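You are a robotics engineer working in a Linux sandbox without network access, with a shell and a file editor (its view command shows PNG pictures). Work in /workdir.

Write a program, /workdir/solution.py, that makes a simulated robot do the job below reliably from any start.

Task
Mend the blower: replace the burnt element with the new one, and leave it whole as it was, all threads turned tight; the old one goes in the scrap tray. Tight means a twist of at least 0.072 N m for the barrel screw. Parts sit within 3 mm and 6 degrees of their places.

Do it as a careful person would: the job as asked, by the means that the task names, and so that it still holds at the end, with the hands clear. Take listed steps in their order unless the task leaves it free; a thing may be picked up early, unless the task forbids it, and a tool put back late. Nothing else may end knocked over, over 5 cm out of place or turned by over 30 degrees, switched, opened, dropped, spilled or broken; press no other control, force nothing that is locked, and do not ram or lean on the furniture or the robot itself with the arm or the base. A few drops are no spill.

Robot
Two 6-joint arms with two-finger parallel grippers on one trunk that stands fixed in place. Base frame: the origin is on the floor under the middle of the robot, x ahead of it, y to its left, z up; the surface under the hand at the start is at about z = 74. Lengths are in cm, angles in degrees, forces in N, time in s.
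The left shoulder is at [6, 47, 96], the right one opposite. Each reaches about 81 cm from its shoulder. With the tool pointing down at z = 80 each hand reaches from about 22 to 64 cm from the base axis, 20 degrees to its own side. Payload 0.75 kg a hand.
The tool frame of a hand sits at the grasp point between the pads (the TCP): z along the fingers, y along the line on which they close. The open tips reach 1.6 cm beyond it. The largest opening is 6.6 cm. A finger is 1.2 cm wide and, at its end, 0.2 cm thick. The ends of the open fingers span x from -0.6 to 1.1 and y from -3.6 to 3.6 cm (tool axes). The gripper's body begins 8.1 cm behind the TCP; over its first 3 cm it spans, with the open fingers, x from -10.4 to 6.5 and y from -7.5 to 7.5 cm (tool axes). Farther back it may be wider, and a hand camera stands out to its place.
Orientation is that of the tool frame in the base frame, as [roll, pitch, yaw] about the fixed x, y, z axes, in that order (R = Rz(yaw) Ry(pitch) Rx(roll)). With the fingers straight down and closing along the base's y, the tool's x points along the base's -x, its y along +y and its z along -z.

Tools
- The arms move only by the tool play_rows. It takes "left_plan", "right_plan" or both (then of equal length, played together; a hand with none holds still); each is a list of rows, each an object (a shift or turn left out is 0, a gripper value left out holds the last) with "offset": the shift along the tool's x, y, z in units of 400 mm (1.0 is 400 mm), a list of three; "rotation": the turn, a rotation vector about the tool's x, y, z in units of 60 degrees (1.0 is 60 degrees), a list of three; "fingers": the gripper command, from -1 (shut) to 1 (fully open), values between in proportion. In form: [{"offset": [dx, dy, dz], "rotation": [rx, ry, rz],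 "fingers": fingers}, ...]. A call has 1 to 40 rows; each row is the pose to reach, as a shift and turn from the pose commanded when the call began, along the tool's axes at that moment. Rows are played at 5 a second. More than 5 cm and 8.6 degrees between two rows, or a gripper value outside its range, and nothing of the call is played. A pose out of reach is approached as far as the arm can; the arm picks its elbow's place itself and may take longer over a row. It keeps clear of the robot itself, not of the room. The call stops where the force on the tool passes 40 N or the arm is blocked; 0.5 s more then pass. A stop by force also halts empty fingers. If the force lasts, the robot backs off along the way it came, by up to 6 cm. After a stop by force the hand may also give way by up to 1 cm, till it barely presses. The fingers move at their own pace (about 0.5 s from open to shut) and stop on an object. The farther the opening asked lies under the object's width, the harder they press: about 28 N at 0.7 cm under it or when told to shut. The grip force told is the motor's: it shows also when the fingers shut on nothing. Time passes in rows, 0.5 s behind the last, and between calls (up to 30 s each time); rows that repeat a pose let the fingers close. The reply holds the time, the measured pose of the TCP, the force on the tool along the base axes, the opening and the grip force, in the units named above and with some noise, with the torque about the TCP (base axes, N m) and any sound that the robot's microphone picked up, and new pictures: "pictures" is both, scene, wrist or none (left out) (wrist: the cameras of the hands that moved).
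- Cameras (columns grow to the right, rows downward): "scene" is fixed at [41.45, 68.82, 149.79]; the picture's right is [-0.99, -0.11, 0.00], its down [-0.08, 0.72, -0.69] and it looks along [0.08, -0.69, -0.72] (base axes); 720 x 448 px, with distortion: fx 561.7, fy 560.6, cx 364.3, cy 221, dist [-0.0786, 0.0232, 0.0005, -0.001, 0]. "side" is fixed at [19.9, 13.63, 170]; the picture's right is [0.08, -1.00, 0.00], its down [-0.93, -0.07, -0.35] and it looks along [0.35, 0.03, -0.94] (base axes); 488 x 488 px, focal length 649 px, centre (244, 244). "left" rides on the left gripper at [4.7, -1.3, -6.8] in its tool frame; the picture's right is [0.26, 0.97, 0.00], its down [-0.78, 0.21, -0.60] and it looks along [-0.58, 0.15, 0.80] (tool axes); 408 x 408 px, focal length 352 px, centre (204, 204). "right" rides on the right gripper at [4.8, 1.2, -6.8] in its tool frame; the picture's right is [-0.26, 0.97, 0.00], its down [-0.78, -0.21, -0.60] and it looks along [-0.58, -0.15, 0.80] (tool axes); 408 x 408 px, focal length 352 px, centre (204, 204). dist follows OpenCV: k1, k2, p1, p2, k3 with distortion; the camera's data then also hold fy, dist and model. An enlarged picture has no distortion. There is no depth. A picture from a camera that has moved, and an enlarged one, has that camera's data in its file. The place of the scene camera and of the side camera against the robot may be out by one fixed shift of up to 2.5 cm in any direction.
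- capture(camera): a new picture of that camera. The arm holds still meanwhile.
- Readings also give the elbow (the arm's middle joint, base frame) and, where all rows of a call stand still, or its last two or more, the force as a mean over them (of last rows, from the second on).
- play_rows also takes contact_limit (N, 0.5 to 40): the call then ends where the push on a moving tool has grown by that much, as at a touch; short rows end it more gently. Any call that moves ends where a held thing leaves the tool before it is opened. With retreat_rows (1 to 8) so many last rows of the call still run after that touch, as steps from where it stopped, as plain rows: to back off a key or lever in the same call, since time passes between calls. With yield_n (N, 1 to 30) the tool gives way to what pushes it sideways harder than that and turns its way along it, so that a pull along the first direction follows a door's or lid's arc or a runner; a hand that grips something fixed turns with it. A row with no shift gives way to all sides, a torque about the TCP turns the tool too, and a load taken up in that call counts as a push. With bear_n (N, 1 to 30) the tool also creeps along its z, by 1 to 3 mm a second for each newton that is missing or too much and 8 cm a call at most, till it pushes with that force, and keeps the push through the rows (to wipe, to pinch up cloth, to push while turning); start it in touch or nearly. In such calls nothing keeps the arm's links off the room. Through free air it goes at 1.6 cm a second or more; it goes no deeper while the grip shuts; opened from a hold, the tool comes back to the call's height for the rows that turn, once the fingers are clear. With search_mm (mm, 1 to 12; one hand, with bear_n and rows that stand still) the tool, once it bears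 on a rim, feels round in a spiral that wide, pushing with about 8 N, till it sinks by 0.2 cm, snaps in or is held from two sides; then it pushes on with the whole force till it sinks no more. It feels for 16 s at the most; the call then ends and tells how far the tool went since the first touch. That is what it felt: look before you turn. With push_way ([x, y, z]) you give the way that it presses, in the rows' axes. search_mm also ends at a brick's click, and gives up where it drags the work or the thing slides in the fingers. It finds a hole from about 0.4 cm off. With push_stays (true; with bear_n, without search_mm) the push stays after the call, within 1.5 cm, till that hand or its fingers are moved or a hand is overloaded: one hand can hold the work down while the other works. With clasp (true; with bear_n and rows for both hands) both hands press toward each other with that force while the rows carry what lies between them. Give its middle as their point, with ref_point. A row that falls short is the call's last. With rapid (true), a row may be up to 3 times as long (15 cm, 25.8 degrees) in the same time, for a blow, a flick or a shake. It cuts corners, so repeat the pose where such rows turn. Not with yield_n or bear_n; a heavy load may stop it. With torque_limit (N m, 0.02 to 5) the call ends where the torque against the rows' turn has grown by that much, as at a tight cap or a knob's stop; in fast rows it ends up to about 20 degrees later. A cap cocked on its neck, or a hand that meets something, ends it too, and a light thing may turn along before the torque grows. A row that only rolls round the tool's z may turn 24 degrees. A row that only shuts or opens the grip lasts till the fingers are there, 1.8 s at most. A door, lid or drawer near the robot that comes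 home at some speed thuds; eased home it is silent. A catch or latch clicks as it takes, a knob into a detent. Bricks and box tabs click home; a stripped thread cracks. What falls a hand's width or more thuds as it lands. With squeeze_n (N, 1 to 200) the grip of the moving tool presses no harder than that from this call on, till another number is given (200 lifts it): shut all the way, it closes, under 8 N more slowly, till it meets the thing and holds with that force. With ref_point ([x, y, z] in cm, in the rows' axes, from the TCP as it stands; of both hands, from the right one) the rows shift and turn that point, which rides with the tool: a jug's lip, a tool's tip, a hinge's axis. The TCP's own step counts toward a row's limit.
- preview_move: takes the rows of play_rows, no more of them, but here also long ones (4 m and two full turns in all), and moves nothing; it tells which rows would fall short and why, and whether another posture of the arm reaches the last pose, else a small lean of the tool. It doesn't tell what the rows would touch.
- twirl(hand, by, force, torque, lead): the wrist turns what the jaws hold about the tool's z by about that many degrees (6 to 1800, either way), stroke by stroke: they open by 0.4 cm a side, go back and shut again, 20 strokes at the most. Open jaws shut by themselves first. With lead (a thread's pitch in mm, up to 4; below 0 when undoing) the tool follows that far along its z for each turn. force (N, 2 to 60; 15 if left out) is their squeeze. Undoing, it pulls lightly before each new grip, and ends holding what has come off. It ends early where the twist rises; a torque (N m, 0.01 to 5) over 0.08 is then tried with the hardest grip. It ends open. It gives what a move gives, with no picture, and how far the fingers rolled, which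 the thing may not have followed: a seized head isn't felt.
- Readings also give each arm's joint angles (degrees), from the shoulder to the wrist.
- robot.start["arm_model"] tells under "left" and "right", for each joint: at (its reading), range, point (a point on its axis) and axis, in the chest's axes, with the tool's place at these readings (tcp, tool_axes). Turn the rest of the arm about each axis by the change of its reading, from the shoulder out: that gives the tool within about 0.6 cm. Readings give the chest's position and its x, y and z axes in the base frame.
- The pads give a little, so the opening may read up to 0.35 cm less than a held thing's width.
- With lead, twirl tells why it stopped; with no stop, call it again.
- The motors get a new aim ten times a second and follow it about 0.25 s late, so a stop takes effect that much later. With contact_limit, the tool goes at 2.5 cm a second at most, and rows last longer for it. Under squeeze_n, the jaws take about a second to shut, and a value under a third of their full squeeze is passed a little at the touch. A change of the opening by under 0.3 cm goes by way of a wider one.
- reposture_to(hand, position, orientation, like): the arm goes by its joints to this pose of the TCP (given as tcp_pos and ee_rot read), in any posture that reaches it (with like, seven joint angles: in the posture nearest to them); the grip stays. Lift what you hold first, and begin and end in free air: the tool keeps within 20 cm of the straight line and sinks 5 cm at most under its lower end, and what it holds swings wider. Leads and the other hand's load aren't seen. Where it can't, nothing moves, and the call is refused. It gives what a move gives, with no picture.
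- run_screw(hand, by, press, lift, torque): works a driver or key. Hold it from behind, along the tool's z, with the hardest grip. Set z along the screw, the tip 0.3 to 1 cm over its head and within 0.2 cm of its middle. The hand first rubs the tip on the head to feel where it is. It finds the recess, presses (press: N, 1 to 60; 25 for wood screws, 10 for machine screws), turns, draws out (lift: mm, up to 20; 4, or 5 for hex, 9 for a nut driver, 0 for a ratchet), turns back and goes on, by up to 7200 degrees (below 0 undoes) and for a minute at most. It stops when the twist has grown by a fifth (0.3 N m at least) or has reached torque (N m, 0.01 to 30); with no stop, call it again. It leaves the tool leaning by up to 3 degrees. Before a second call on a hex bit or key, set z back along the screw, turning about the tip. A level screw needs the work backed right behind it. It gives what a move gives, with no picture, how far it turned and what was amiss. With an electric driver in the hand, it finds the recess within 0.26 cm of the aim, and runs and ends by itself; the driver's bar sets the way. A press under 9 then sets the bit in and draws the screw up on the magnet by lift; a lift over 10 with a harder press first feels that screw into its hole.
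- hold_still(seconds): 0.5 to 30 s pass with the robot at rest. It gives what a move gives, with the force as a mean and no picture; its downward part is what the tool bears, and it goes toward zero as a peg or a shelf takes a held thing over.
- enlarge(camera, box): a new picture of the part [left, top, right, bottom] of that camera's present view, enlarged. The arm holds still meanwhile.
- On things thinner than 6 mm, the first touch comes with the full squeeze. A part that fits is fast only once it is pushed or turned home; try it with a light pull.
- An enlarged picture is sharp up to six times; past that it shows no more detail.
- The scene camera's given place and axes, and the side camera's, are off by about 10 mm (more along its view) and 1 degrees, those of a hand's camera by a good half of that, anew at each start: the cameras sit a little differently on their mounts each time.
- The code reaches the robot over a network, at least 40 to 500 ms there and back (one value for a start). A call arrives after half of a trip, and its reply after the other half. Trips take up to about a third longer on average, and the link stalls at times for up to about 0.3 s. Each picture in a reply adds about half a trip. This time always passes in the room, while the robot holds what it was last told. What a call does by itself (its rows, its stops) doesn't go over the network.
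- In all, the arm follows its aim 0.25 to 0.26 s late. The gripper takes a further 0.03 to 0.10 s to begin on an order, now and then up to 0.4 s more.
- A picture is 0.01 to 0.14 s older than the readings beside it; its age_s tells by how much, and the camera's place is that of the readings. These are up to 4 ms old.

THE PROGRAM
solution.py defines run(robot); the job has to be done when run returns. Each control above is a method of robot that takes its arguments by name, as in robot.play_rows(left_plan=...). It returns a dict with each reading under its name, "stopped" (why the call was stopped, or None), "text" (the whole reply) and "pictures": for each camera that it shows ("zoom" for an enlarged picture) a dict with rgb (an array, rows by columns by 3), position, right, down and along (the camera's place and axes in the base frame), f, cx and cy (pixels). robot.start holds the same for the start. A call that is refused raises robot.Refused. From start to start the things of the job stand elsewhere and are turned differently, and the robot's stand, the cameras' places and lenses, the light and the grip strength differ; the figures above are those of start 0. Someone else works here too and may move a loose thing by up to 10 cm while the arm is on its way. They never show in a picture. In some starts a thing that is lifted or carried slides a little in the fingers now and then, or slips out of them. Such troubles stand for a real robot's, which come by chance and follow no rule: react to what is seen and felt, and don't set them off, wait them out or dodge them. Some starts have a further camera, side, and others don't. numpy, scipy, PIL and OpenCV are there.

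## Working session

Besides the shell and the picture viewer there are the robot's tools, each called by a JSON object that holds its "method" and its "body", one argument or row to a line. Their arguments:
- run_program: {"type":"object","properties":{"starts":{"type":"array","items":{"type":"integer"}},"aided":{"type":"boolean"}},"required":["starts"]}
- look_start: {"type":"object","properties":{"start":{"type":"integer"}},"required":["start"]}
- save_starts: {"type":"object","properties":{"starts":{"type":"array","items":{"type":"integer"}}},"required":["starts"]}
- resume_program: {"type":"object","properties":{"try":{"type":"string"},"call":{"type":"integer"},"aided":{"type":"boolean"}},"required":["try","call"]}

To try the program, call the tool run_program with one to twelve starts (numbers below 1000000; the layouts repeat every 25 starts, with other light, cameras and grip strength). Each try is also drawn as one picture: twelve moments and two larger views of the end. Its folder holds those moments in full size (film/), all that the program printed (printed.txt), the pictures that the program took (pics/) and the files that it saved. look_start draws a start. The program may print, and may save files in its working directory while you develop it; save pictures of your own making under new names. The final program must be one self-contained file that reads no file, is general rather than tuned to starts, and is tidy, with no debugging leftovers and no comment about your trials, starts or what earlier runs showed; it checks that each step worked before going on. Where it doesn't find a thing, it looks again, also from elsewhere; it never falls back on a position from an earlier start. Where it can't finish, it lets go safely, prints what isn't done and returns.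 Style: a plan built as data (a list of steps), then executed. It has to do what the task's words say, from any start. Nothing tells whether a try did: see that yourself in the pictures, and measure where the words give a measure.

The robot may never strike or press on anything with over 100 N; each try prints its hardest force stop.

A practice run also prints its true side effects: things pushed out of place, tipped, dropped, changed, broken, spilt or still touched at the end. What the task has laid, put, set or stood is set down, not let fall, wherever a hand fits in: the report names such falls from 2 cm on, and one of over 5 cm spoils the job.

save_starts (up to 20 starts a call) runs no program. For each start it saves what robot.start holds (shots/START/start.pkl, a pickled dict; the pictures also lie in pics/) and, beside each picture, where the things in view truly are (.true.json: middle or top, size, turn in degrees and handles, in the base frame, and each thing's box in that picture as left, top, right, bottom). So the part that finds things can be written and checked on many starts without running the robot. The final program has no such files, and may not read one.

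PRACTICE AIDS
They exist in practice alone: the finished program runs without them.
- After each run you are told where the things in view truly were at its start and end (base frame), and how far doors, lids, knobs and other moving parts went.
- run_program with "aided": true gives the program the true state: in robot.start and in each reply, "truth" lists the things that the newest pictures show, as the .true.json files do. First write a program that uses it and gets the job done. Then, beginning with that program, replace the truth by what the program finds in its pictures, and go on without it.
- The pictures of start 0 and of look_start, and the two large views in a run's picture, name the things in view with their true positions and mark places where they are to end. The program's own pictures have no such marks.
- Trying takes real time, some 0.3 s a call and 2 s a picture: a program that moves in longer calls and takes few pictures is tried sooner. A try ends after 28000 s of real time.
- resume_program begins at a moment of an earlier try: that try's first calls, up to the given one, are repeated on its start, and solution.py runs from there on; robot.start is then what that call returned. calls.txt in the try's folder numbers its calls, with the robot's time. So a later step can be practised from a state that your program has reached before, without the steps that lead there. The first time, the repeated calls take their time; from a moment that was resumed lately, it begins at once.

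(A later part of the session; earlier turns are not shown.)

{"method": "run_program", "body": {
  "starts": [1,2,3,4,5,8,13,17],
  "aided": true
}}

```text
start 1: the program ran to its end; ended at 921 s after 786 calls; force stops 0; side effects: none; picture: runs/068_start1/film.png
truly, at the start (base frame, cm): ceramic diffuser middle [50.5, 19.0, 90.4], turned -90.0 degrees; steel barrel middle [50.5, 19.0, 88.1], turned -90.0 degrees; heat guard middle [50.5, 19.0, 87.3], turned -90.0 degrees; new element middle [45.4, 9.4, 76.0], turned 97.0 degrees; nozzle middle [50.5, 19.0, 93.5], turned -90.0 degrees; scrap tray top [56.0, -11.0, 75.3], turned -90.0 degrees; cross screwdriver middle [39.0, -5.0, 76.4], turned 90.0 degrees; hand blower middle [54.3, 19.0, 79.8], turned -90.0 degrees; blower kit board middle [49.0, 19.0, 74.9], turned -90.0 degrees; scrap tray middle [56.0, -11.0, 76.3], turned -90.0 degrees
truly, at the end (base frame, cm): mica sleeve middle [52.3, 39.0, 77.8], turned -89.0 degrees; ceramic diffuser middle [52.3, 39.0, 80.9], turned -89.0 degrees; steel barrel middle [39.0, 36.0, 79.3], turned 180.0 degrees; heat guard middle [52.6, 55.0, 77.8], turned -90.0 degrees; new element middle [45.4, 9.3, 76.1], turned 97.0 degrees; nozzle middle [40.6, 55.0, 77.1], turned -89.0 degrees; burnt element middle [55.7, -11.2, 76.5], turned -60.0 degrees; scrap tray top [55.8, -11.0, 75.3], turned -90.0 degrees; hand blower middle [54.3, 18.9, 79.8], turned -90.0 degrees; blower kit board middle [49.0, 19.0, 74.9], turned -90.0 degrees; cross screwdriver middle [39.2, -4.6, 76.4], turned 90.0 degrees; scrap tray middle [55.8, -11.0, 76.3], turned -90.0 degrees
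-0.08  0.35] axis [-1.  0. -0.]
   = 722 blower err[-0.33 -0.24  0.21] tilt 0.2/0 yaw -0/-90.0; burnt element err[-0.61 -0.33  0.2 ] tilt 90.2/90 yaw 30/-60.0
STEP 9 put_on new element call 722 t 847.2 real 949
  > 722 pick_lying new element
   at put_on:129 > fetch:315 > pick_lying:124 > find_pins:166 > check_on:157 > lose:142 call 727
Setback in 'put on new element': the new element is not where it was
STEP - recover call 727 t 853.8 real 955
  > 730 check_blower
STEP 9 put_on new element call 732 t 860.4 real 958
  > 732 locate new element
  > 732 check_blower
  > 735 seek new element
  > 739 pick_lying new element
   at put_on:129 > fetch:315 > pick_lying:124 > find_pins:166 > check_on:157 > lose:142 call 741
Setback in 'put on new element': the new element is not where it was
STEP - recover call 741 t 870.8 real 969
  > 744 check_blower
STEP 9 put_on new element call 746 t 877.1 real 973
  > 746 locate new element
  > 746 check_blower
  > 749 seek new element
  > 751 pick_lying new element
   at put_on:129 > fetch:315 > pick_lying:124 > find_pins:166 > check_on:157 > lose:142 call 753
Setback in 'put on new element': the new element is not where it was
STEP - recover call 753 t 883.1 real 980
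  > 756 check_blower
STEP 9 put_on new element call 758 t 889.8 real 984
  > 758 locate new element
  > 758 check_blower
  > 761 seek new element
  > 763 pick_lying new element
   at put_on:129 > fetch:315 > pick_lying:124 > find_pins:166 > check_on:157 > lose:142 call 768
Setback in 'put on new element': the new element is not where it was
STEP - recover call 768 t 899.0 real 993
  > 771 check_blower
STEP 9 put_on new element call 773 t 905.4 real 997
  > 773 locate new element
  > 773 check_blower
  > 776 seek new element
  > 778 pick_lying new element
   at put_on:129 > fetch:315 > pick_lying:124 > find_pins:166 > check_on:157 > lose:142 call 780
Setback in 'put on new element': the new element is not where it was
STEP - recover call 780 t 911.8 real 1004
  > 783 check_blower
STEP - put_away left call 785 t 918.4 real 1008
STEP - put_away right call 785 t 918.4 real 1008
STEP - clear_hands call 785 t 918.4 real 1008
Not done: put on new element; put on sleeve; put on barrel; tighten 0; tighten 1; put back driver; put on guard; put on nozzle; clear hands
END call 786 real 1010 wall 13:22:43 cpu 92 cwd /workdir/runs/068_start1 MB 220 {'play_rows': [617.0, 819.0, 906.0], 'capture': [125.0, 59.0, 0.0], 'enlarge': [36.0, 16.0, 0.0], 'hold_still': [8.0, 8.0, 16.0]}

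start 2: the program ran to its end; ended at 1057 s after 738 calls; force stops 0; side effects: none; picture: runs/068_start2/film.png
truly, at the start (base frame, cm): ceramic diffuser middle [50.5, 19.0, 90.4], turned -90.0 degrees; steel barrel middle [50.5, 19.0, 88.1], turned -90.0 degrees; heat guard middle [50.5, 19.0, 87.3], turned -90.0 degrees; new element middle [58.3, 8.6, 76.0], turned -179.0 degrees; nozzle middle [50.5, 19.0, 93.5], turned -90.0 degrees; scrap tray top [58.4, -4.3, 75.3], turned 7.0 degrees; cross screwdriver middle [39.0, -5.0, 76.4], turned 90.0 degrees; hand blower middle [54.3, 19.0, 79.8], turned -90.0 degrees; blower kit board middle [49.0, 19.0, 74.9], turned -90.0 degrees; scrap tray middle [58.4, -4.3, 76.3], turned 7.0 degrees
truly, at the end (base frame, cm): mica sleeve middle [52.4, 43.1, 77.8], turned -92.0 degrees; ceramic diffuser middle [52.5, 43.1, 80.9], turned -91.0 degrees; steel barrel middle [39.0, 36.0, 79.3], turned 180.0 degrees; heat guard middle [38.5, 55.1, 77.8], turned -90.0 degrees; new element middle [58.4, 8.6, 76.1], turned -179.0 degrees; barrel screw middle [42.1, 36.0, 75.7], turned 100.0 degrees; barrel screw middle [35.9, 36.0, 75.7], turned -84.0 degrees; nozzle middle [50.5, 55.1, 77.1], turned -90.0 degrees; burnt element middle [48.2, -15.2, 76.0], turned -58.0 degrees; scrap tray top [58.4, -4.3, 75.3], turned 7.0 degrees; hand blower middle [54.3, 19.0, 79.8], turned -90.0 degrees; blower kit board middle [49.0, 19.0, 74.9], turned -90.0 degrees; cross screwdriver middle [38.8, -4.9, 76.4], turned 90.0 degrees
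ke_off sleeve call 616 t 873.2 real 932
  > 616 pull_off sleeve
   shut 633 left sleeve gap [2.75] h 4.06 off [-0.    0.04  0.  ] axis [ 0.  0. -1.]
   gauge 637 sleeve [ 0.03 -0.04  0.93] [-0.1  -0.2  -0.44] fit blo95 boa100 sle83 F [-1.4, -0.1, -7.4]
  > 639 park sleeve
   = 649 blower err[ 0.33  0.21 -0.08] tilt 0.1/0 yaw 0/-90.0; sleeve err[ 0.36  0.16 -0.16] tilt 0.2/0 yaw 0/-92.0
STEP 8 scrap burnt element call 649 t 916.1 real 972
  > 649 pull_off burnt element
   shut 665 left burnt element gap [2.16] h 3.83 off [ 0.02 -0.07 -0.  ] axis [-0.  0. -1.]
      ~ call 666 ['heard: pop']
   gauge 669 burnt element [-0.08  0.01  0.81] [-0.18 -0.08 -0.04] fit blo94 boa100 bur96 F [1.4, -0.4, -7.3]
  > 671 hand_over burnt element
   shut 688 right burnt element gap [2.14] h 0.76 off [ 0.   -0.    0.43] axis [-1.  0.  0.]
   at scrap:94 > lay_down:219 call 694
Setback in 'scrap burnt element': there is no place to lay the burnt element
STEP - recover call 694 t 976.8 real 1025
  > 696 check_blower
STEP 8 scrap burnt element call 699 t 986.9 real 1035
   at scrap:94 > lay_down:219 call 701
Setback in 'scrap burnt element': there is no place to lay the burnt element
STEP - recover call 701 t 990.9 real 1039
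  > 703 check_blower
STEP 8 scrap burnt element call 706 t 999.4 real 1047
   at scrap:94 > lay_down:219 call 708
Setback in 'scrap burnt element': there is no place to lay the burnt element
STEP - recover call 708 t 1003.3 real 1051
  > 710 check_blower
STEP 8 scrap burnt element call 713 t 1011.7 real 1059
   at scrap:94 > lay_down:219 call 715
Setback in 'scrap burnt element': there is no place to lay the burnt element
STEP - recover call 715 t 1015.6 real 1063
  > 717 check_blower
STEP 8 scrap burnt element call 720 t 1024.0 real 1070
   at scrap:94 > lay_down:219 call 722
Setback in 'scrap burnt element': there is no place to lay the burnt element
STEP - recover call 722 t 1028.1 real 1074
  > 724 check_blower
STEP - put_away left call 727 t 1037.0 real 1082
STEP - put_away right call 727 t 1037.0 real 1082
  > 727 lay_handily burnt element
STEP - clear_hands call 737 t 1053.6 real 1097
Not done: scrap burnt element; put on new element; put on sleeve; put on barrel; tighten 0; tighten 1; put back driver; put on guard; put on nozzle; clear hands
END call 738 real 1099 wall 13:24:11 cpu 75 cwd /workdir/runs/068_start2 MB 220 {'play_rows': [602.0, 915.0, 1043.0], 'capture': [100.0, 67.0, 0.0], 'enlarge': [31.0, 20.0, 0.0], 'hold_still': [5.0, 9.0, 13.0]}

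start 3: the program ran to its end; ended at 1040 s after 729 calls; force stops 0; side effects: none; picture: runs/068_start3/film.png
truly, at the start (base frame, cm): steel barrel middle [45.5, 19.0, 88.1], turned -90.0 degrees; heat guard middle [45.5, 19.0, 87.3], turned -90.0 degrees; new element middle [44.6, 29.0, 76.0], turned 48.0 degrees; nozzle middle [45.5, 19.0, 93.5], turned -90.0 degrees; scrap tray top [51.5, -6.7, 75.3], turned 111.0 degrees; cross screwdriver middle [34.0, -5.0, 76.4], turned 90.0 degrees; scrap tray middle [51.5, -6.7, 76.3], turned 111.0 degrees; hand blower middle [49.2, 19.0, 79.8], turned -90.0 degrees; blower kit board middle [44.0, 19.0, 74.9], turned -90.0 degrees
truly, at the end (base frame, cm): mica sleeve middle [51.6, 43.1, 77.8], turned -86.0 degrees; ceramic diffuser middle [51.6, 43.1, 80.9], turned -87.0 degrees; steel barrel middle [34.1, 36.0, 79.3], turned 179.0 degrees; heat guard middle [39.5, 55.1, 77.8], turned -89.0 degrees; new element middle [44.7, 29.1, 76.1], turned 48.0 degrees; barrel screw middle [37.1, 36.0, 75.7], turned -80.0 degrees; barrel screw middle [31.0, 36.1, 75.7], turned -15.0 degrees; nozzle middle [51.5, 55.1, 77.1], turned -90.0 degrees; burnt element middle [50.8, -7.1, 76.5], turned -44.0 degrees; scrap tray top [51.4, -6.7, 75.3], turned 112.0 degrees; hand blower middle [49.6, 19.2, 79.8], turned -81.0 degrees; blower kit board middle [44.0, 19.0, 74.9], turned -90.0 degrees; cross screwdriver middle [34.2, -4.8, 76.4], turned 89.0 degrees; scrap tray middle [51.4, -6.7, 76.3], turned 112.0 degrees
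 -0.03  0.39] axis [-1. -0.  0.]
   = 667 blower err[0.44 0.18 0.09] tilt 0.0/0 yaw 9/-81.0; burnt element err[ 0.87  0.14 -0.03] tilt 90.1/90 yaw 45/-44.0
STEP 9 put_on new element call 667 t 943.5 real 898
  > 667 pick_lying new element
   at put_on:129 > fetch:315 > pick_lying:124 > find_pins:166 > check_on:157 > lose:142 call 669
Setback in 'put on new element': the new element is not where it was
STEP - recover call 669 t 946.4 real 900
  > 672 check_blower
STEP 9 put_on new element call 674 t 955.1 real 905
  > 674 locate new element
  > 674 check_blower
  > 677 seek new element
  > 679 pick_lying new element
   at put_on:129 > fetch:315 > pick_lying:124 > find_pins:166 > check_on:157 > lose:142 call 687
Setback in 'put on new element': the new element is not where it was
STEP - recover call 687 t 974.5 real 920
  > 690 check_blower
STEP 9 put_on new element call 692 t 983.1 real 924
  > 692 locate new element
  > 692 check_blower
  > 695 seek new element
  > 697 pick_lying new element
   at put_on:129 > fetch:315 > pick_lying:124 > find_pins:166 > check_on:157 > lose:142 call 699
Setback in 'put on new element': the new element is not where it was
STEP - recover call 699 t 992.9 real 932
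  > 702 check_blower
STEP 9 put_on new element call 704 t 1000.8 real 938
  > 704 locate new element
  > 704 check_blower
  > 707 seek new element
  > 709 pick_lying new element
   at put_on:129 > fetch:315 > pick_lying:124 > find_pins:166 > check_on:157 > lose:142 call 711
Setback in 'put on new element': the new element is not where it was
STEP - recover call 711 t 1010.6 real 946
  > 714 check_blower
STEP 9 put_on new element call 716 t 1018.5 real 951
  > 716 locate new element
  > 716 check_blower
  > 719 seek new element
  > 721 pick_lying new element
   at put_on:129 > fetch:315 > pick_lying:124 > find_pins:166 > check_on:157 > lose:142 call 723
Setback in 'put on new element': the new element is not where it was
STEP - recover call 723 t 1028.5 real 959
  > 726 check_blower
STEP - put_away left call 728 t 1036.2 real 962
STEP - put_away right call 728 t 1036.2 real 962
STEP - clear_hands call 728 t 1036.2 real 962
Not done: put on new element; put on sleeve; put on barrel; tighten 0; tighten 1; put back driver; put on guard; put on nozzle; clear hands
END call 729 real 964 wall 13:22:28 cpu 87 cwd /workdir/runs/068_start3 MB 220 {'play_rows': [575.0, 760.0, 1025.0], 'capture': [116.0, 73.0, 0.0], 'enlarge': [32.0, 20.0, 0.0], 'hold_still': [6.0, 6.0, 15.0]}

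start 4: the program ran to its end; ended at 1110 s after 863 calls; force stops 0; side effects: none; picture: runs/068_start4/film.png
truly, at the start (base frame, cm): steel barrel middle [40.5, 14.0, 88.1], turned -90.0 degrees; heat guard middle [40.5, 14.0, 87.3], turned -90.0 degrees; new element middle [43.0, -1.7, 76.0], turned 32.0 degrees; nozzle middle [40.5, 14.0, 93.5], turned -90.0 degrees; scrap tray top [44.7, -11.0, 75.3], turned 3.0 degrees; cross screwdriver middle [29.0, -10.0, 76.4], turned 90.0 degrees; scrap tray middle [44.7, -11.0, 76.3], turned 3.0 degrees; hand blower middle [44.2, 14.0, 79.8], turned -90.0 degrees; blower kit board middle [39.0, 14.0, 74.9], turned -90.0 degrees
truly, at the end (base frame, cm): mica sleeve middle [50.5, 32.2, 77.8], turned -91.0 degrees; ceramic diffuser middle [50.4, 32.1, 80.9], turned -90.0 degrees; steel barrel middle [29.1, 31.2, 79.3], turned 178.0 degrees; heat guard middle [41.0, 44.1, 77.8], turned -90.0 degrees; new element middle [50.2, -22.3, 76.0], turned 120.0 degrees; barrel screw middle [32.1, 31.1, 75.7], turned 170.0 degrees; barrel screw middle [25.9, 31.3, 75.7], turned 165.0 degrees; nozzle middle [50.6, 50.0, 77.1], turned -90.0 degrees; burnt element middle [44.2, -10.7, 76.4], turned -43.0 degrees; scrap tray top [44.7, -11.0, 75.3], turned 3.0 degrees; hand blower middle [44.3, 14.0, 79.8], turned -90.0 degrees; cross screwdriver middle [29.3, -9.9, 76.4], turned 88.0 degrees; blower kit board middle [39.0, 14.0, 74.9], turned -90.0 degrees; scrap tray middle [44.7, -11.0, 76.3], turned 3.0 degrees
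t element err[0.56 0.12 0.37] tilt 90.1/90 yaw 46/-43.0
STEP 9 put_on new element call 716 t 876.7 real 917
  > 716 pick_lying new element
   shut 750 right new element gap [2.16] h 2.53 off [0.   0.02 0.59] axis [-1.   -0.01  0.  ]
  > 752 lay_handily new element
  > 762 pick_lying new element
   at put_on:129 > fetch:315 > pick_lying:124 > find_pins:166 > check_on:157 > lose:142 call 764
Setback in 'put on new element': the new element is not where it was
STEP - recover call 764 t 935.9 real 975
  > 767 check_blower
STEP 9 put_on new element call 770 t 946.2 real 981
  > 770 locate new element
  > 770 check_blower
  > 773 seek new element
  > 776 pick_lying new element
   at put_on:129 > fetch:315 > pick_lying:124 > find_pins:166 > check_on:157 > lose:142 call 778
Setback in 'put on new element': the new element is not where it was
STEP - recover call 778 t 959.0 real 990
  > 781 check_blower
STEP 9 put_on new element call 784 t 970.1 real 997
  > 784 locate new element
  > 784 check_blower
  > 787 seek new element
   at put_on:129 > fetch:311 > locate:305 > seek:132 call 810
Setback in 'put on new element': the new element is not to be seen
STEP - recover call 810 t 1018.0 real 1034
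  > 813 check_blower
STEP 9 put_on new element call 816 t 1030.5 real 1042
  > 816 locate new element
  > 816 check_blower
  > 819 seek new element
  > 832 pick_lying new element
   at put_on:129 > fetch:315 > pick_lying:124 > find_pins:166 > check_on:157 > lose:142 call 834
Setback in 'put on new element': the new element is not where it was
STEP - recover call 834 t 1060.7 real 1067
  > 837 check_blower
STEP 9 put_on new element call 840 t 1070.7 real 1073
  > 840 locate new element
  > 840 check_blower
  > 843 seek new element
  > 854 pick_lying new element
   at put_on:129 > fetch:315 > pick_lying:124 > find_pins:166 > check_on:157 > lose:142 call 856
Setback in 'put on new element': the new element is not where it was
STEP - recover call 856 t 1097.4 real 1093
  > 859 check_blower
STEP - put_away left call 862 t 1107.2 real 1100
STEP - put_away right call 862 t 1107.2 real 1100
STEP - clear_hands call 862 t 1107.2 real 1100
Not done: put on new element; put on sleeve; put on barrel; tighten 0; tighten 1; put back driver; put on guard; put on nozzle; clear hands
END call 863 real 1102 wall 13:24:15 cpu 111 cwd /workdir/runs/068_start4 MB 220 {'play_rows': [682.0, 873.0, 1096.0], 'capture': [135.0, 72.0, 0.0], 'enlarge': [40.0, 22.0, 0.0], 'hold_still': [6.0, 6.0, 14.0]}

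start 5: the program ran to its end; ended at 1026 s after 750 calls; force stops 0; side effects: none; picture: runs/068_start5/film.png
truly, at the start (base frame, cm): steel barrel middle [40.5, 9.0, 88.1], turned -90.0 degrees; heat guard middle [40.5, 9.0, 87.3], turned -90.0 degrees; new element middle [47.8, -3.8, 76.0], turned 85.0 degrees; nozzle middle [40.5, 9.0, 93.5], turned -90.0 degrees; scrap tray top [46.8, -17.0, 75.3], turned 41.0 degrees; cross screwdriver middle [29.0, -15.0, 76.4], turned 90.0 degrees; hand blower middle [44.3, 9.0, 79.8], turned -90.0 degrees; scrap tray middle [46.8, -17.0, 76.3], turned 41.0 degrees; blower kit board middle [39.0, 9.0, 74.9], turned -90.0 degrees
truly, at the end (base frame, cm): mica sleeve middle [48.4, 27.2, 77.8], turned -89.0 degrees; ceramic diffuser middle [48.4, 27.2, 80.9], turned -88.0 degrees; steel barrel middle [29.2, 25.8, 79.3], turned 180.0 degrees; heat guard middle [40.7, 39.0, 77.8], turned -90.0 degrees; new element middle [47.8, -3.7, 76.1], turned 85.0 degrees; barrel screw middle [32.2, 25.9, 75.7], turned 103.0 degrees; nozzle middle [50.6, 45.1, 77.1], turned -90.0 degrees; burnt element middle [46.2, -17.3, 76.4], turned -58.0 degrees; scrap tray top [46.8, -17.0, 75.3], turned 41.0 degrees; cross screwdriver middle [29.0, -15.0, 76.4], turned 90.0 degrees; hand blower middle [44.3, 9.0, 79.8], turned -90.0 degrees; scrap tray middle [46.8, -17.0, 76.3], turned 41.0 degrees; blower kit board middle [39.0, 9.0, 74.9], turned -90.0 degrees
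   0.02 0.46] axis [-1. -0.  0.]
   = 674 blower err[ 0.24  0.26 -0.1 ] tilt 0.1/0 yaw 0/-90.0; burnt element err[ 0.51  0.3  -0.09] tilt 90.2/90 yaw 30/-58.0
STEP 9 put_on new element call 674 t 896.0 real 890
  > 674 pick_lying new element
   at put_on:129 > fetch:315 > pick_lying:124 > find_pins:166 > check_on:157 > lose:142 call 676
Setback in 'put on new element': the new element is not where it was
STEP - recover call 676 t 899.4 real 893
  > 679 check_blower
STEP 9 put_on new element call 682 t 910.7 real 899
  > 682 locate new element
  > 682 check_blower
  > 685 seek new element
  > 688 pick_lying new element
   at put_on:129 > fetch:315 > pick_lying:124 > find_pins:166 > check_on:157 > lose:142 call 696
Setback in 'put on new element': the new element is not where it was
STEP - recover call 696 t 934.4 real 916
  > 699 check_blower
STEP 9 put_on new element call 702 t 945.3 real 922
  > 702 locate new element
  > 702 check_blower
  > 705 seek new element
  > 710 pick_lying new element
   at put_on:129 > fetch:315 > pick_lying:124 > find_pins:166 > check_on:157 > lose:142 call 712
Setback in 'put on new element': the new element is not where it was
STEP - recover call 712 t 962.3 real 934
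  > 715 check_blower
STEP 9 put_on new element call 718 t 973.4 real 942
  > 718 locate new element
  > 718 check_blower
  > 721 seek new element
  > 724 pick_lying new element
   at put_on:129 > fetch:315 > pick_lying:124 > find_pins:166 > check_on:157 > lose:142 call 729
Setback in 'put on new element': the new element is not where it was
STEP - recover call 729 t 989.3 real 955
  > 732 check_blower
STEP 9 put_on new element call 735 t 999.8 real 960
  > 735 locate new element
  > 735 check_blower
  > 738 seek new element
  > 741 pick_lying new element
   at put_on:129 > fetch:315 > pick_lying:124 > find_pins:166 > check_on:157 > lose:142 call 743
Setback in 'put on new element': the new element is not where it was
STEP - recover call 743 t 1011.6 real 969
  > 746 check_blower
STEP - put_away left call 749 t 1022.6 real 976
STEP - put_away right call 749 t 1022.6 real 976
STEP - clear_hands call 749 t 1022.6 real 976
Not done: put on new element; put on sleeve; put on barrel; tighten 0; tighten 1; put back driver; put on guard; put on nozzle; clear hands
END call 750 real 977 wall 13:22:42 cpu 88 cwd /workdir/runs/068_start5 MB 220 {'play_rows': [601.0, 782.0, 1014.0], 'capture': [114.0, 66.0, 0.0], 'enlarge': [30.0, 17.0, 0.0], 'hold_still': [5.0, 6.0, 12.0]}

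start 8: the program ran to its end; ended at 1883 s after 1142 calls; force stops 0; side effects: none; picture: runs/068_start8/film.png
truly, at the start (base frame, cm): steel barrel middle [45.5, 9.0, 88.1], turned -90.0 degrees; heat guard middle [45.5, 9.0, 87.3], turned -90.0 degrees; new element middle [56.6, -13.9, 76.0], turned 81.0 degrees; nozzle middle [45.5, 9.0, 93.5], turned -90.0 degrees; scrap tray top [46.7, -15.0, 75.3], turned 169.0 degrees; hand blower middle [49.3, 9.0, 79.8], turned -90.0 degrees; cross screwdriver middle [34.0, -15.0, 76.4], turned 90.0 degrees; blower kit board middle [44.0, 9.0, 74.9], turned -90.0 degrees; scrap tray middle [46.7, -15.0, 76.3], turned 169.0 degrees
truly, at the end (base frame, cm): mica sleeve middle [47.7, 24.8, 77.8], turned -94.0 degrees; ceramic diffuser middle [47.7, 24.9, 80.9], turned -94.0 degrees; steel barrel middle [34.2, 26.0, 79.3], turned 180.0 degrees; heat guard middle [51.9, 38.9, 77.8], turned -91.0 degrees; new element middle [56.7, -13.8, 76.1], turned 81.0 degrees; barrel screw middle [37.2, 26.0, 75.7], turned -81.0 degrees; nozzle middle [39.7, 45.1, 77.1], turned -90.0 degrees; burnt element middle [46.4, -15.0, 76.5], turned -59.0 degrees; scrap tray top [46.7, -15.1, 75.3], turned 169.0 degrees; cross screwdriver middle [33.9, -14.8, 76.4], turned 90.0 degrees; scrap tray middle [46.7, -15.1, 76.3], turned 169.0 degrees; hand blower middle [49.4, 8.9, 79.8], turned -90.0 degrees; blower kit board middle [44.0, 9.0, 74.9], turned -90.0 degrees
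 recover call 963 t 1501.3 real 1561
  > 965 check_blower
STEP 8 scrap burnt element call 969 t 1513.9 real 1578
  > 969 hand_over burnt element
   shut 987 right burnt element gap [2.15] h 0.77 off [-0.   -0.01  0.43] axis [-1. -0. -0.]
   = 1010 blower err[ 1.09 -0.49  0.2 ] tilt 0.5/0 yaw -1/-90.0; burnt element err[ 0.75 -0.68  0.08] tilt 89.9/90 yaw 29/-59.0
STEP 9 put_on new element call 1010 t 1581.7 real 1649
  > 1010 pick_lying new element
   at put_on:129 > fetch:315 > pick_lying:124 > find_pins:166 > check_on:157 > lose:142 call 1012
Setback in 'put on new element': the new element is not where it was
STEP - recover call 1012 t 1585.5 real 1652
  > 1015 check_blower
STEP 9 put_on new element call 1017 t 1596.2 real 1657
  > 1017 locate new element
  > 1017 check_blower
  > 1020 seek new element
   at put_on:129 > fetch:311 > locate:305 > seek:132 call 1042
Setback in 'put on new element': the new element is not to be seen
STEP - recover call 1042 t 1654.5 real 1694
  > 1045 check_blower
STEP 9 put_on new element call 1048 t 1666.9 real 1700
  > 1048 locate new element
  > 1048 check_blower
  > 1051 seek new element
   at put_on:129 > fetch:311 > locate:305 > seek:132 call 1073
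Setback in 'put on new element': the new element is not to be seen
STEP - recover call 1073 t 1724.8 real 1735
  > 1076 check_blower
STEP 9 put_on new element call 1079 t 1737.4 real 1741
  > 1079 locate new element
  > 1079 check_blower
  > 1082 seek new element
   at put_on:129 > fetch:311 > locate:305 > seek:132 call 1104
Setback in 'put on new element': the new element is not to be seen
STEP - recover call 1104 t 1795.5 real 1780
  > 1107 check_blower
STEP 9 put_on new element call 1110 t 1807.5 real 1786
  > 1110 locate new element
  > 1110 check_blower
  > 1113 seek new element
   at put_on:129 > fetch:311 > locate:305 > seek:132 call 1135
Setback in 'put on new element': the new element is not to be seen
STEP - recover call 1135 t 1867.1 real 1829
  > 1138 check_blower
STEP - put_away left call 1141 t 1879.0 real 1836
STEP - put_away right call 1141 t 1879.0 real 1836
STEP - clear_hands call 1141 t 1879.0 real 1836
Not done: put on new element; put on sleeve; put on barrel; tighten 0; tighten 1; put back driver; put on guard; put on nozzle; clear hands
END call 1142 real 1838 wall 13:37:03 cpu 147 cwd /workdir/runs/068_start8 MB 220 {'play_rows': [920.0, 1495.0, 1848.0], 'capture': [166.0, 129.0, 0.0], 'hold_still': [11.0, 18.0, 35.0], 'enlarge': [45.0, 35.0, 0.0]}

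start 13: the program ran to its end; ended at 562 s after 461 calls; force stops 0; side effects: bl driver is still touched; picture: runs/068_start13/film.png
truly, at the start (base frame, cm): steel barrel middle [50.5, 14.0, 88.1], turned -90.0 degrees; heat guard middle [50.5, 14.0, 87.3], turned -90.0 degrees; new element middle [46.2, 3.0, 76.0], turned 36.0 degrees; nozzle middle [50.5, 14.0, 93.5], turned -90.0 degrees; scrap tray top [54.6, -10.4, 75.3], turned -95.0 degrees; cross screwdriver middle [39.0, -10.0, 76.4], turned 90.0 degrees; hand blower middle [54.3, 14.0, 79.8], turned -90.0 degrees; scrap tray middle [54.6, -10.4, 76.3], turned -95.0 degrees; blower kit board middle [49.0, 14.0, 74.9], turned -90.0 degrees
truly, at the end (base frame, cm): ceramic diffuser middle [50.5, 14.0, 90.4], turned -90.0 degrees; steel barrel middle [50.5, 14.0, 88.1], turned -90.0 degrees; heat guard middle [52.4, 50.0, 77.8], turned -90.0 degrees; new element middle [46.2, 3.0, 76.0], turned 36.0 degrees; barrel screw middle [50.5, 17.1, 84.9], turned -82.0 degrees; nozzle middle [40.7, 50.0, 77.1], turned -90.0 degrees; scrap tray top [54.6, -10.4, 75.3], turned -96.0 degrees; cross screwdriver middle [28.5, 28.3, 102.8], turned 173.0 degrees; hand blower middle [54.3, 14.0, 79.8], turned -90.0 degrees; blower kit board middle [49.0, 14.0, 74.9], turned -90.0 degrees; scrap tray middle [54.6, -10.4, 76.3], turned -96.0 degrees
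407 sight_tip
   at undo:223 > bring_bit:178 > sight_tip:166 > regard:82 call 409
Setback in 'undo 0': the driver does not show in the jaws
STEP - recover call 409 t 484.7 real 542
  > 411 check_blower
STEP 3 undo 0 call 413 t 490.5 real 547
  > 413 sight_tip
   at undo:223 > bring_bit:178 > sight_tip:166 > regard:82 call 415
Setback in 'undo 0': the driver does not show in the jaws
STEP - recover call 415 t 493.3 real 551
  > 417 check_blower
STEP 3 undo 0 call 419 t 499.2 real 557
  > 419 sight_tip
   at undo:223 > bring_bit:178 > sight_tip:166 > regard:82 call 421
Setback in 'undo 0': the driver does not show in the jaws
STEP - recover call 421 t 502.3 real 560
  > 423 check_blower
STEP - put_away left call 425 t 508.3 real 566
  > 425 hand_over driver
   at put_away:265 > hand_over:266 > regard:82 call 428
Setback in 'put away left': the driver does not show in the jaws
STEP - recover call 428 t 512.1 real 570
  > 430 check_blower
STEP - put_away left call 432 t 518.3 real 576
  > 432 hand_over driver
   at put_away:265 > hand_over:266 > regard:82 call 435
Setback in 'put away left': the driver does not show in the jaws
STEP - recover call 435 t 522.6 real 581
  > 437 check_blower
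STEP - put_away left call 439 t 528.5 real 587
  > 439 hand_over driver
   at put_away:265 > hand_over:266 > regard:82 call 442
Setback in 'put away left': the driver does not show in the jaws
STEP - recover call 442 t 532.4 real 592
  > 444 check_blower
STEP - put_away left call 446 t 538.4 real 597
  > 446 hand_over driver
   at put_away:265 > hand_over:266 > regard:82 call 449
Setback in 'put away left': the driver does not show in the jaws
STEP - recover call 449 t 542.5 real 602
  > 451 check_blower
STEP - put_away left call 453 t 548.6 real 607
  > 453 hand_over driver
   at put_away:265 > hand_over:266 > regard:82 call 456
Setback in 'put away left': the driver does not show in the jaws
STEP - recover call 456 t 552.9 real 613
  > 458 check_blower
STEP - put_away right call 460 t 559.0 real 618
STEP - clear_hands call 460 t 559.0 real 618
Not done: undo 0; undo 1; put back driver; take off barrel; take off sleeve; scrap burnt element; put on new element; put on sleeve; put on barrel; tighten 0; tighten 1; put back driver; put on guard; put on nozzle; clear hands
END call 461 real 620 wall 13:16:13 cpu 58 cwd /workdir/runs/068_start13 MB 220 {'play_rows': [363.0, 485.0, 537.0], 'capture': [68.0, 38.0, 0.0], 'enlarge': [20.0, 9.0, 0.0], 'hold_still': [10.0, 18.0, 25.0]}

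start 17: the program ran to its end; ended at 263 s after 197 calls; force stops 0; side effects: none; picture: runs/068_start17/film.png
truly, at the start (base frame, cm): ceramic diffuser middle [45.5, 9.0, 90.4], turned -90.0 degrees; steel barrel middle [45.5, 9.0, 88.1], turned -90.0 degrees; heat guard middle [45.5, 9.0, 87.3], turned -90.0 degrees; new element middle [54.3, -2.8, 76.0], turned 64.0 degrees; nozzle middle [45.5, 9.0, 93.5], turned -90.0 degrees; scrap tray top [51.0, -21.0, 75.3], turned -90.0 degrees; hand blower middle [49.2, 9.0, 79.8], turned -90.0 degrees; cross screwdriver middle [34.0, -15.0, 76.4], turned 90.0 degrees; blower kit board middle [44.0, 9.0, 74.9], turned -90.0 degrees; scrap tray middle [51.0, -21.0, 76.3], turned -90.0 degrees
truly, at the end (base frame, cm): ceramic diffuser middle [45.5, 9.0, 90.4], turned -90.0 degrees; steel barrel middle [45.5, 9.0, 88.1], turned -90.0 degrees; heat guard middle [45.5, 9.0, 87.3], turned -90.0 degrees; new element middle [54.3, -2.8, 76.0], turned 64.0 degrees; nozzle middle [45.5, 9.0, 93.5], turned -90.0 degrees; scrap tray top [51.0, -21.0, 75.3], turned -90.0 degrees; cross screwdriver middle [34.0, -15.0, 76.4], turned 90.0 degrees; hand blower middle [49.2, 9.0, 79.8], turned -90.0 degrees; scrap tray middle [51.0, -21.0, 76.3], turned -90.0 degrees; blower kit board middle [44.0, 9.0, 74.9], turned -90.0 degrees
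wall 13:06:26
STEP 0 survey call 0 t 0.0 real 0
  > 35 seek tray
  > 37 seek driver
  > 39 seek new element
   at survey:195 > seek:132 call 62
Setback in 'survey': the new element is not to be seen
STEP - recover call 62 t 114.7 real 112
  > 65 check_blower
STEP 0 survey call 68 t 124.1 real 117
   at survey:186 > find_kit:110 call 95
Setback in 'survey': the blower is not to be seen
STEP - recover call 95 t 152.5 real 137
  > 98 check_blower
STEP 0 survey call 100 t 157.6 real 141
   at survey:186 > find_kit:110 call 127
Setback in 'survey': the blower is not to be seen
STEP - recover call 127 t 186.7 real 161
  > 130 check_blower
STEP 0 survey call 132 t 191.9 real 165
   at survey:186 > find_kit:110 call 159
Setback in 'survey': the blower is not to be seen
STEP - recover call 159 t 220.8 real 188
  > 162 check_blower
STEP 0 survey call 164 t 226.0 real 191
   at survey:186 > find_kit:110 call 191
Setback in 'survey': the blower is not to be seen
STEP - recover call 191 t 255.0 real 214
  > 194 check_blower
STEP - put_away left call 196 t 260.1 real 217
STEP - put_away right call 196 t 260.1 real 217
STEP - clear_hands call 196 t 260.1 real 217
Not done: survey; take off nozzle; take off guard; undo 0; undo 1; put back driver; take off barrel; take off sleeve; scrap burnt element; put on new element; put on sleeve; put on barrel; tighten 0; tighten 1; put back driver; put on guard; put on nozzle; clear hands
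END call 197 real 219 wall 13:10:04 cpu 38 cwd /workdir/runs/068_start17 MB 220 {'play_rows': [114.0, 122.0, 253.0], 'capture': [78.0, 39.0, 0.0], 'hold_still': [5.0, 4.0, 10.0]}
```

```bash
cd /workdir; tail -3 /tmp/mem.txt; sort -k4 -n /tmp/mem.txt | tail -1; for s in 1 2 3 4 5 8 13; do echo "== $s"; grep -E "^Setback|^STEP [0-9]" runs/068_start$s/printed.txt | awk '/^STEP/{printf "%s@%s ",$2,$(NF-4); next}{print "\n   " $0}' | grep -v "new element" | cut -c1-200; done
```

```text
13:50:39 Mem: 3984 294 3774 13 78 3690 0.00 0.00 0.09 2/125 8996
13:51:09 Mem: 3984 295 3774 13 78 3689 0.00 0.00 0.09 1/125 9002
13:51:39 Mem: 3984 295 3774 13 77 3689 0.00 0.00 0.09 1/125 9008
13:09:38 Mem: 3984 1223 2529 13 457 2760 1.38 0.98 0.46 2/161 8312
== 1
0@0 1@42 2@76 3@102 
   Setback in 'undo 0': the driver's tip does not show over the screw
3@219 4@339 5@534 6@569 7@598 8@628 
   Setback in 'scrap burnt element': the right camera does not show the burnt element
8@665 
   Setback in 'scrap burnt element': the right camera does not show the burnt element
8@682 9@722 
9@732 
9@746 
9@758 
9@773 
== 2
0@0 1@42 2@74 3@108 4@381 5@560 6@590 7@616 8@649 
   Setback in 'scrap burnt element': there is no place to lay the burnt element
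8@699 
   Setback in 'scrap burnt element': there is no place to lay the burnt element
8@706 
   Setback in 'scrap burnt element': there is no place to lay the burnt element
8@713 
   Setback in 'scrap burnt element': there is no place to lay the burnt element
8@720 
   Setback in 'scrap burnt element': there is no place to lay the burnt element
== 3
0@0 1@44 2@77 3@106 4@338 5@498 
   Setback in 'put back driver': the right camera does not show the driver
5@509 6@548 7@573 8@608 9@667 
9@674 
9@692 
9@704 
9@716 
== 4
0@0 1@42 2@78 3@114 4@357 
   Setback in 'undo 1': the driver's tip does not show
4@365 5@551 6@590 7@623 8@652 9@716 
9@770 
9@784 
9@816 
9@840 
== 5
0@0 1@40 2@74 3@113 4@319 5@503 6@537 7@576 8@610 9@674 
9@682 
9@702 
9@718 
9@735 
== 8
0@0 1@54 2@82 3@116 
   Setback in 'undo 0': the left camera does not show the driver
3@157 4@389 
   Setback in 'undo 1': the driver's tip does not show over the screw
4@547 5@784 6@825 7@857 8@895 
   Setback in 'scrap burnt element': the right camera does not show the burnt element
8@930 
   Setback in 'scrap burnt element': the right camera does not show the burnt element
8@945 
   Setback in 'scrap burnt element': the right camera does not show the burnt element
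8@957 
   Setback in 'scrap burnt element': the right camera does not show the burnt element
8@969 9@1010 
9@1017 
9@1048 
9@1079 
9@1110 
== 13
0@0 1@41 2@72 3@103 
   Setback in 'undo 0': the driver's tip does not show over the screw
3@297 
   Setback in 'undo 0': the driver's tip does not show over the screw
3@407 
   Setback in 'undo 0': the driver does not show in the jaws
3@413 
   Setback in 'undo 0': the driver does not show in the jaws
3@419 
   Setback in 'undo 0': the driver does not show in the jaws

   Setback in 'put away left': the driver does not show in the jaws

   Setback in 'put away left': the driver does not show in the jaws

   Setback in 'put away left': the driver does not show in the jaws

   Setback in 'put away left': the driver does not show in the jaws

   Setback in 'put away left': the driver does not show in the jaws
```

```bash
cd /workdir; sed -n '/STEP 3/,/call 413/p' runs/068_start13/printed.txt | cut -c1-170
```

```text
STEP 3 undo 0 call 103 t 136.0 real 144
  > 103 pick_lying driver
   shut 113 right driver gap [2.62] h 10.86 off [-0.   -0.01  0.75] axis [-1.  0. -0.]
  > 115 hand_over driver
   shut 139 left driver gap [2.26] h 12.91 off [-0.04 -0.06 -0.  ] axis [ 0.01  0.   -1.  ]
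  > 145 sight_tip
   set [ 0.1  -0.   -0.18]   stroke 168 n 14 0 -1 False h 0.44 tip [-0.16  0.05 13.05] M (0.02, 134, [0.08, 0.22, 0.44]) [84.4]
   set [0.11 0.02 0.01]   stroke 180 n 12 0 -1 False h 0.53 tip [-0.16  0.04 13.06] M (0.05, 135, [0.13, 0.35, 0.53]) [84.4]
   set [ 0.04 -0.03  0.06]   stroke 192 n 12 0 -1 False h 0.58 tip [-0.11  0.05 13.06] M (0.02, 135, [0.15, 0.23, 0.58]) [84.4]
   set [0.03 0.01 0.03]   stroke 203 n 11 0 -1 False h 0.65 tip [-0.15  0.04 13.07] M (0.04, 135, [0.11, 0.24, 0.65]) [84.4]
   set [ 0.02  0.04 -0.  ]   stroke 219 n 16 0 -1 False h 0.65 tip [-0.16  0.03 13.08] M (0.01, 134, [0.21, 0.22, 0.65]) [84.4]
   set [0.06 0.03 0.16]   stroke 246 n 27 0 -1 False h 0.75 tip [-0.02  0.02 13.08] M (0.0, 135, [0.24, 0.12, 0.75]) [84.4]
   set [0.07 0.05 0.12]   stroke 274 n 28 0 -1 False h 0.82 tip [ 0.11  0.01 13.07] M (0.02, 135, [0.24, 0.08, 0.82]) [84.4]
   set [-0.07 -0.09 -0.25]   stroke 285 n 11 0 -1 False h 0.50 tip [ 0.16 -0.01 13.09] M (0.02, 135, [-0.4, -0.72, 0.5]) [84.4]
   at undo:226 > stroke:69 > stroke:214 > set_bit:80 > set_bit:195 call 292
Setback in 'undo 0': the driver's tip does not show over the screw
STEP - recover call 292 t 351.8 real 370
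  > 295 check_blower
STEP 3 undo 0 call 297 t 361.6 real 380
  > 297 sight_tip
   set [0.13 0.01 0.11]   stroke 347 n 41 0 -1 False h 0.82 tip [-0.24 -0.01 13.35] M (0.01, 134, [0.26, 0.27, 0.82]) [84.4]
   set [0.05 0.06 0.08]   stroke 361 n 14 0 -1 False h 0.76 tip [-0.26  0.04 13.36] M (0.03, 135, [0.17, 0.43, 0.76]) [84.4]
   set [ 0.09 -0.01  0.12]   stroke 373 n 12 0 -1 False h 0.79 tip [-0.14  0.07 13.37] M (0.02, 135, [0.14, 0.22, 0.79]) [84.4]
   set [0.05 0.07 0.13]   stroke 390 n 17 0 -1 False h 0.79 tip [-0.11  0.03 13.37] M (-0.03, 136, [0.19, 0.22, 0.79]) [84.4]
   set [0.08 0.04 0.08]      ! call 396 stopped in row 5 (left hand): the torque grew by the amount asked; the commanded pose is n
   stroke 398 n 8 0 -1 False h 0.72 tip [-0.11  0.02 13.37] M (-0.03, -34, [0.36, -0.27, 0.72]) [84.4]
   at undo:226 > stroke:69 > stroke:214 > set_bit:80 > set_bit:195 call 401
Setback in 'undo 0': the driver's tip does not show over the screw
STEP - recover call 401 t 470.9 real 530
  > 404 check_blower
STEP 3 undo 0 call 407 t 482.1 real 539
  > 407 sight_tip
   at undo:223 > bring_bit:178 > sight_tip:166 > regard:82 call 409
Setback in 'undo 0': the driver does not show in the jaws
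STEP - recover call 409 t 484.7 real 542
  > 411 check_blower
STEP 3 undo 0 call 413 t 490.5 real 547
STEP 3 undo 0 call 419 t 499.2 real 557
  > 419 sight_tip
   at undo:223 > bring_bit:178 > sight_tip:166 > regard:82 call 421
Setback in 'undo 0': the driver does not show in the jaws
STEP - recover call 421 t 502.3 real 560
  > 423 check_blower
STEP - put_away left call 425 t 508.3 real 566
  > 425 hand_over driver
   at put_away:265 > hand_over:266 > regard:82 call 428
Setback in 'put away left': the driver does not show in the jaws
STEP - recover call 428 t 512.1 real 570
  > 430 check_blower
STEP - put_away left call 432 t 518.3 real 576
  > 432 hand_over driver
   at put_away:265 > hand_over:266 > regard:82 call 435
Setback in 'put away left': the driver does not show in the jaws
STEP - recover call 435 t 522.6 real 581
  > 437 check_blower
STEP - put_away left call 439 t 528.5 real 587
  > 439 hand_over driver
   at put_away:265 > hand_over:266 > regard:82 call 442
Setback in 'put away left': the driver does not show in the jaws
STEP - recover call 442 t 532.4 real 592
  > 444 check_blower
STEP - put_away left call 446 t 538.4 real 597
  > 446 hand_over driver
   at put_away:265 > hand_over:266 > regard:82 call 449
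Setback in 'put away left': the driver does not show in the jaws
STEP - recover call 449 t 542.5 real 602
  > 451 check_blower
STEP - put_away left call 453 t 548.6 real 607
  > 453 hand_over driver
   at put_away:265 > hand_over:266 > regard:82 call 456
Setback in 'put away left': the driver does not show in the jaws
STEP - recover call 456 t 552.9 real 613
  > 458 check_blower
STEP - put_away right call 460 t 559.0 real 618
STEP - clear_hands call 460 t 559.0 real 618
Not done: undo 0; undo 1; put back driver; take off barrel; take off sleeve; scrap burnt element; put on new element; put on sleeve; put on barrel; tighten 0; tighten 1; 
END call 461 real 620 wall 13:16:13 cpu 58 cwd /workdir/runs/068_start13 MB 220 {'play_rows': [363.0, 485.0, 537.0], 'capture': [68.0, 38.0, 0.0], 'enlarge': [20.0, 9.0, 
```

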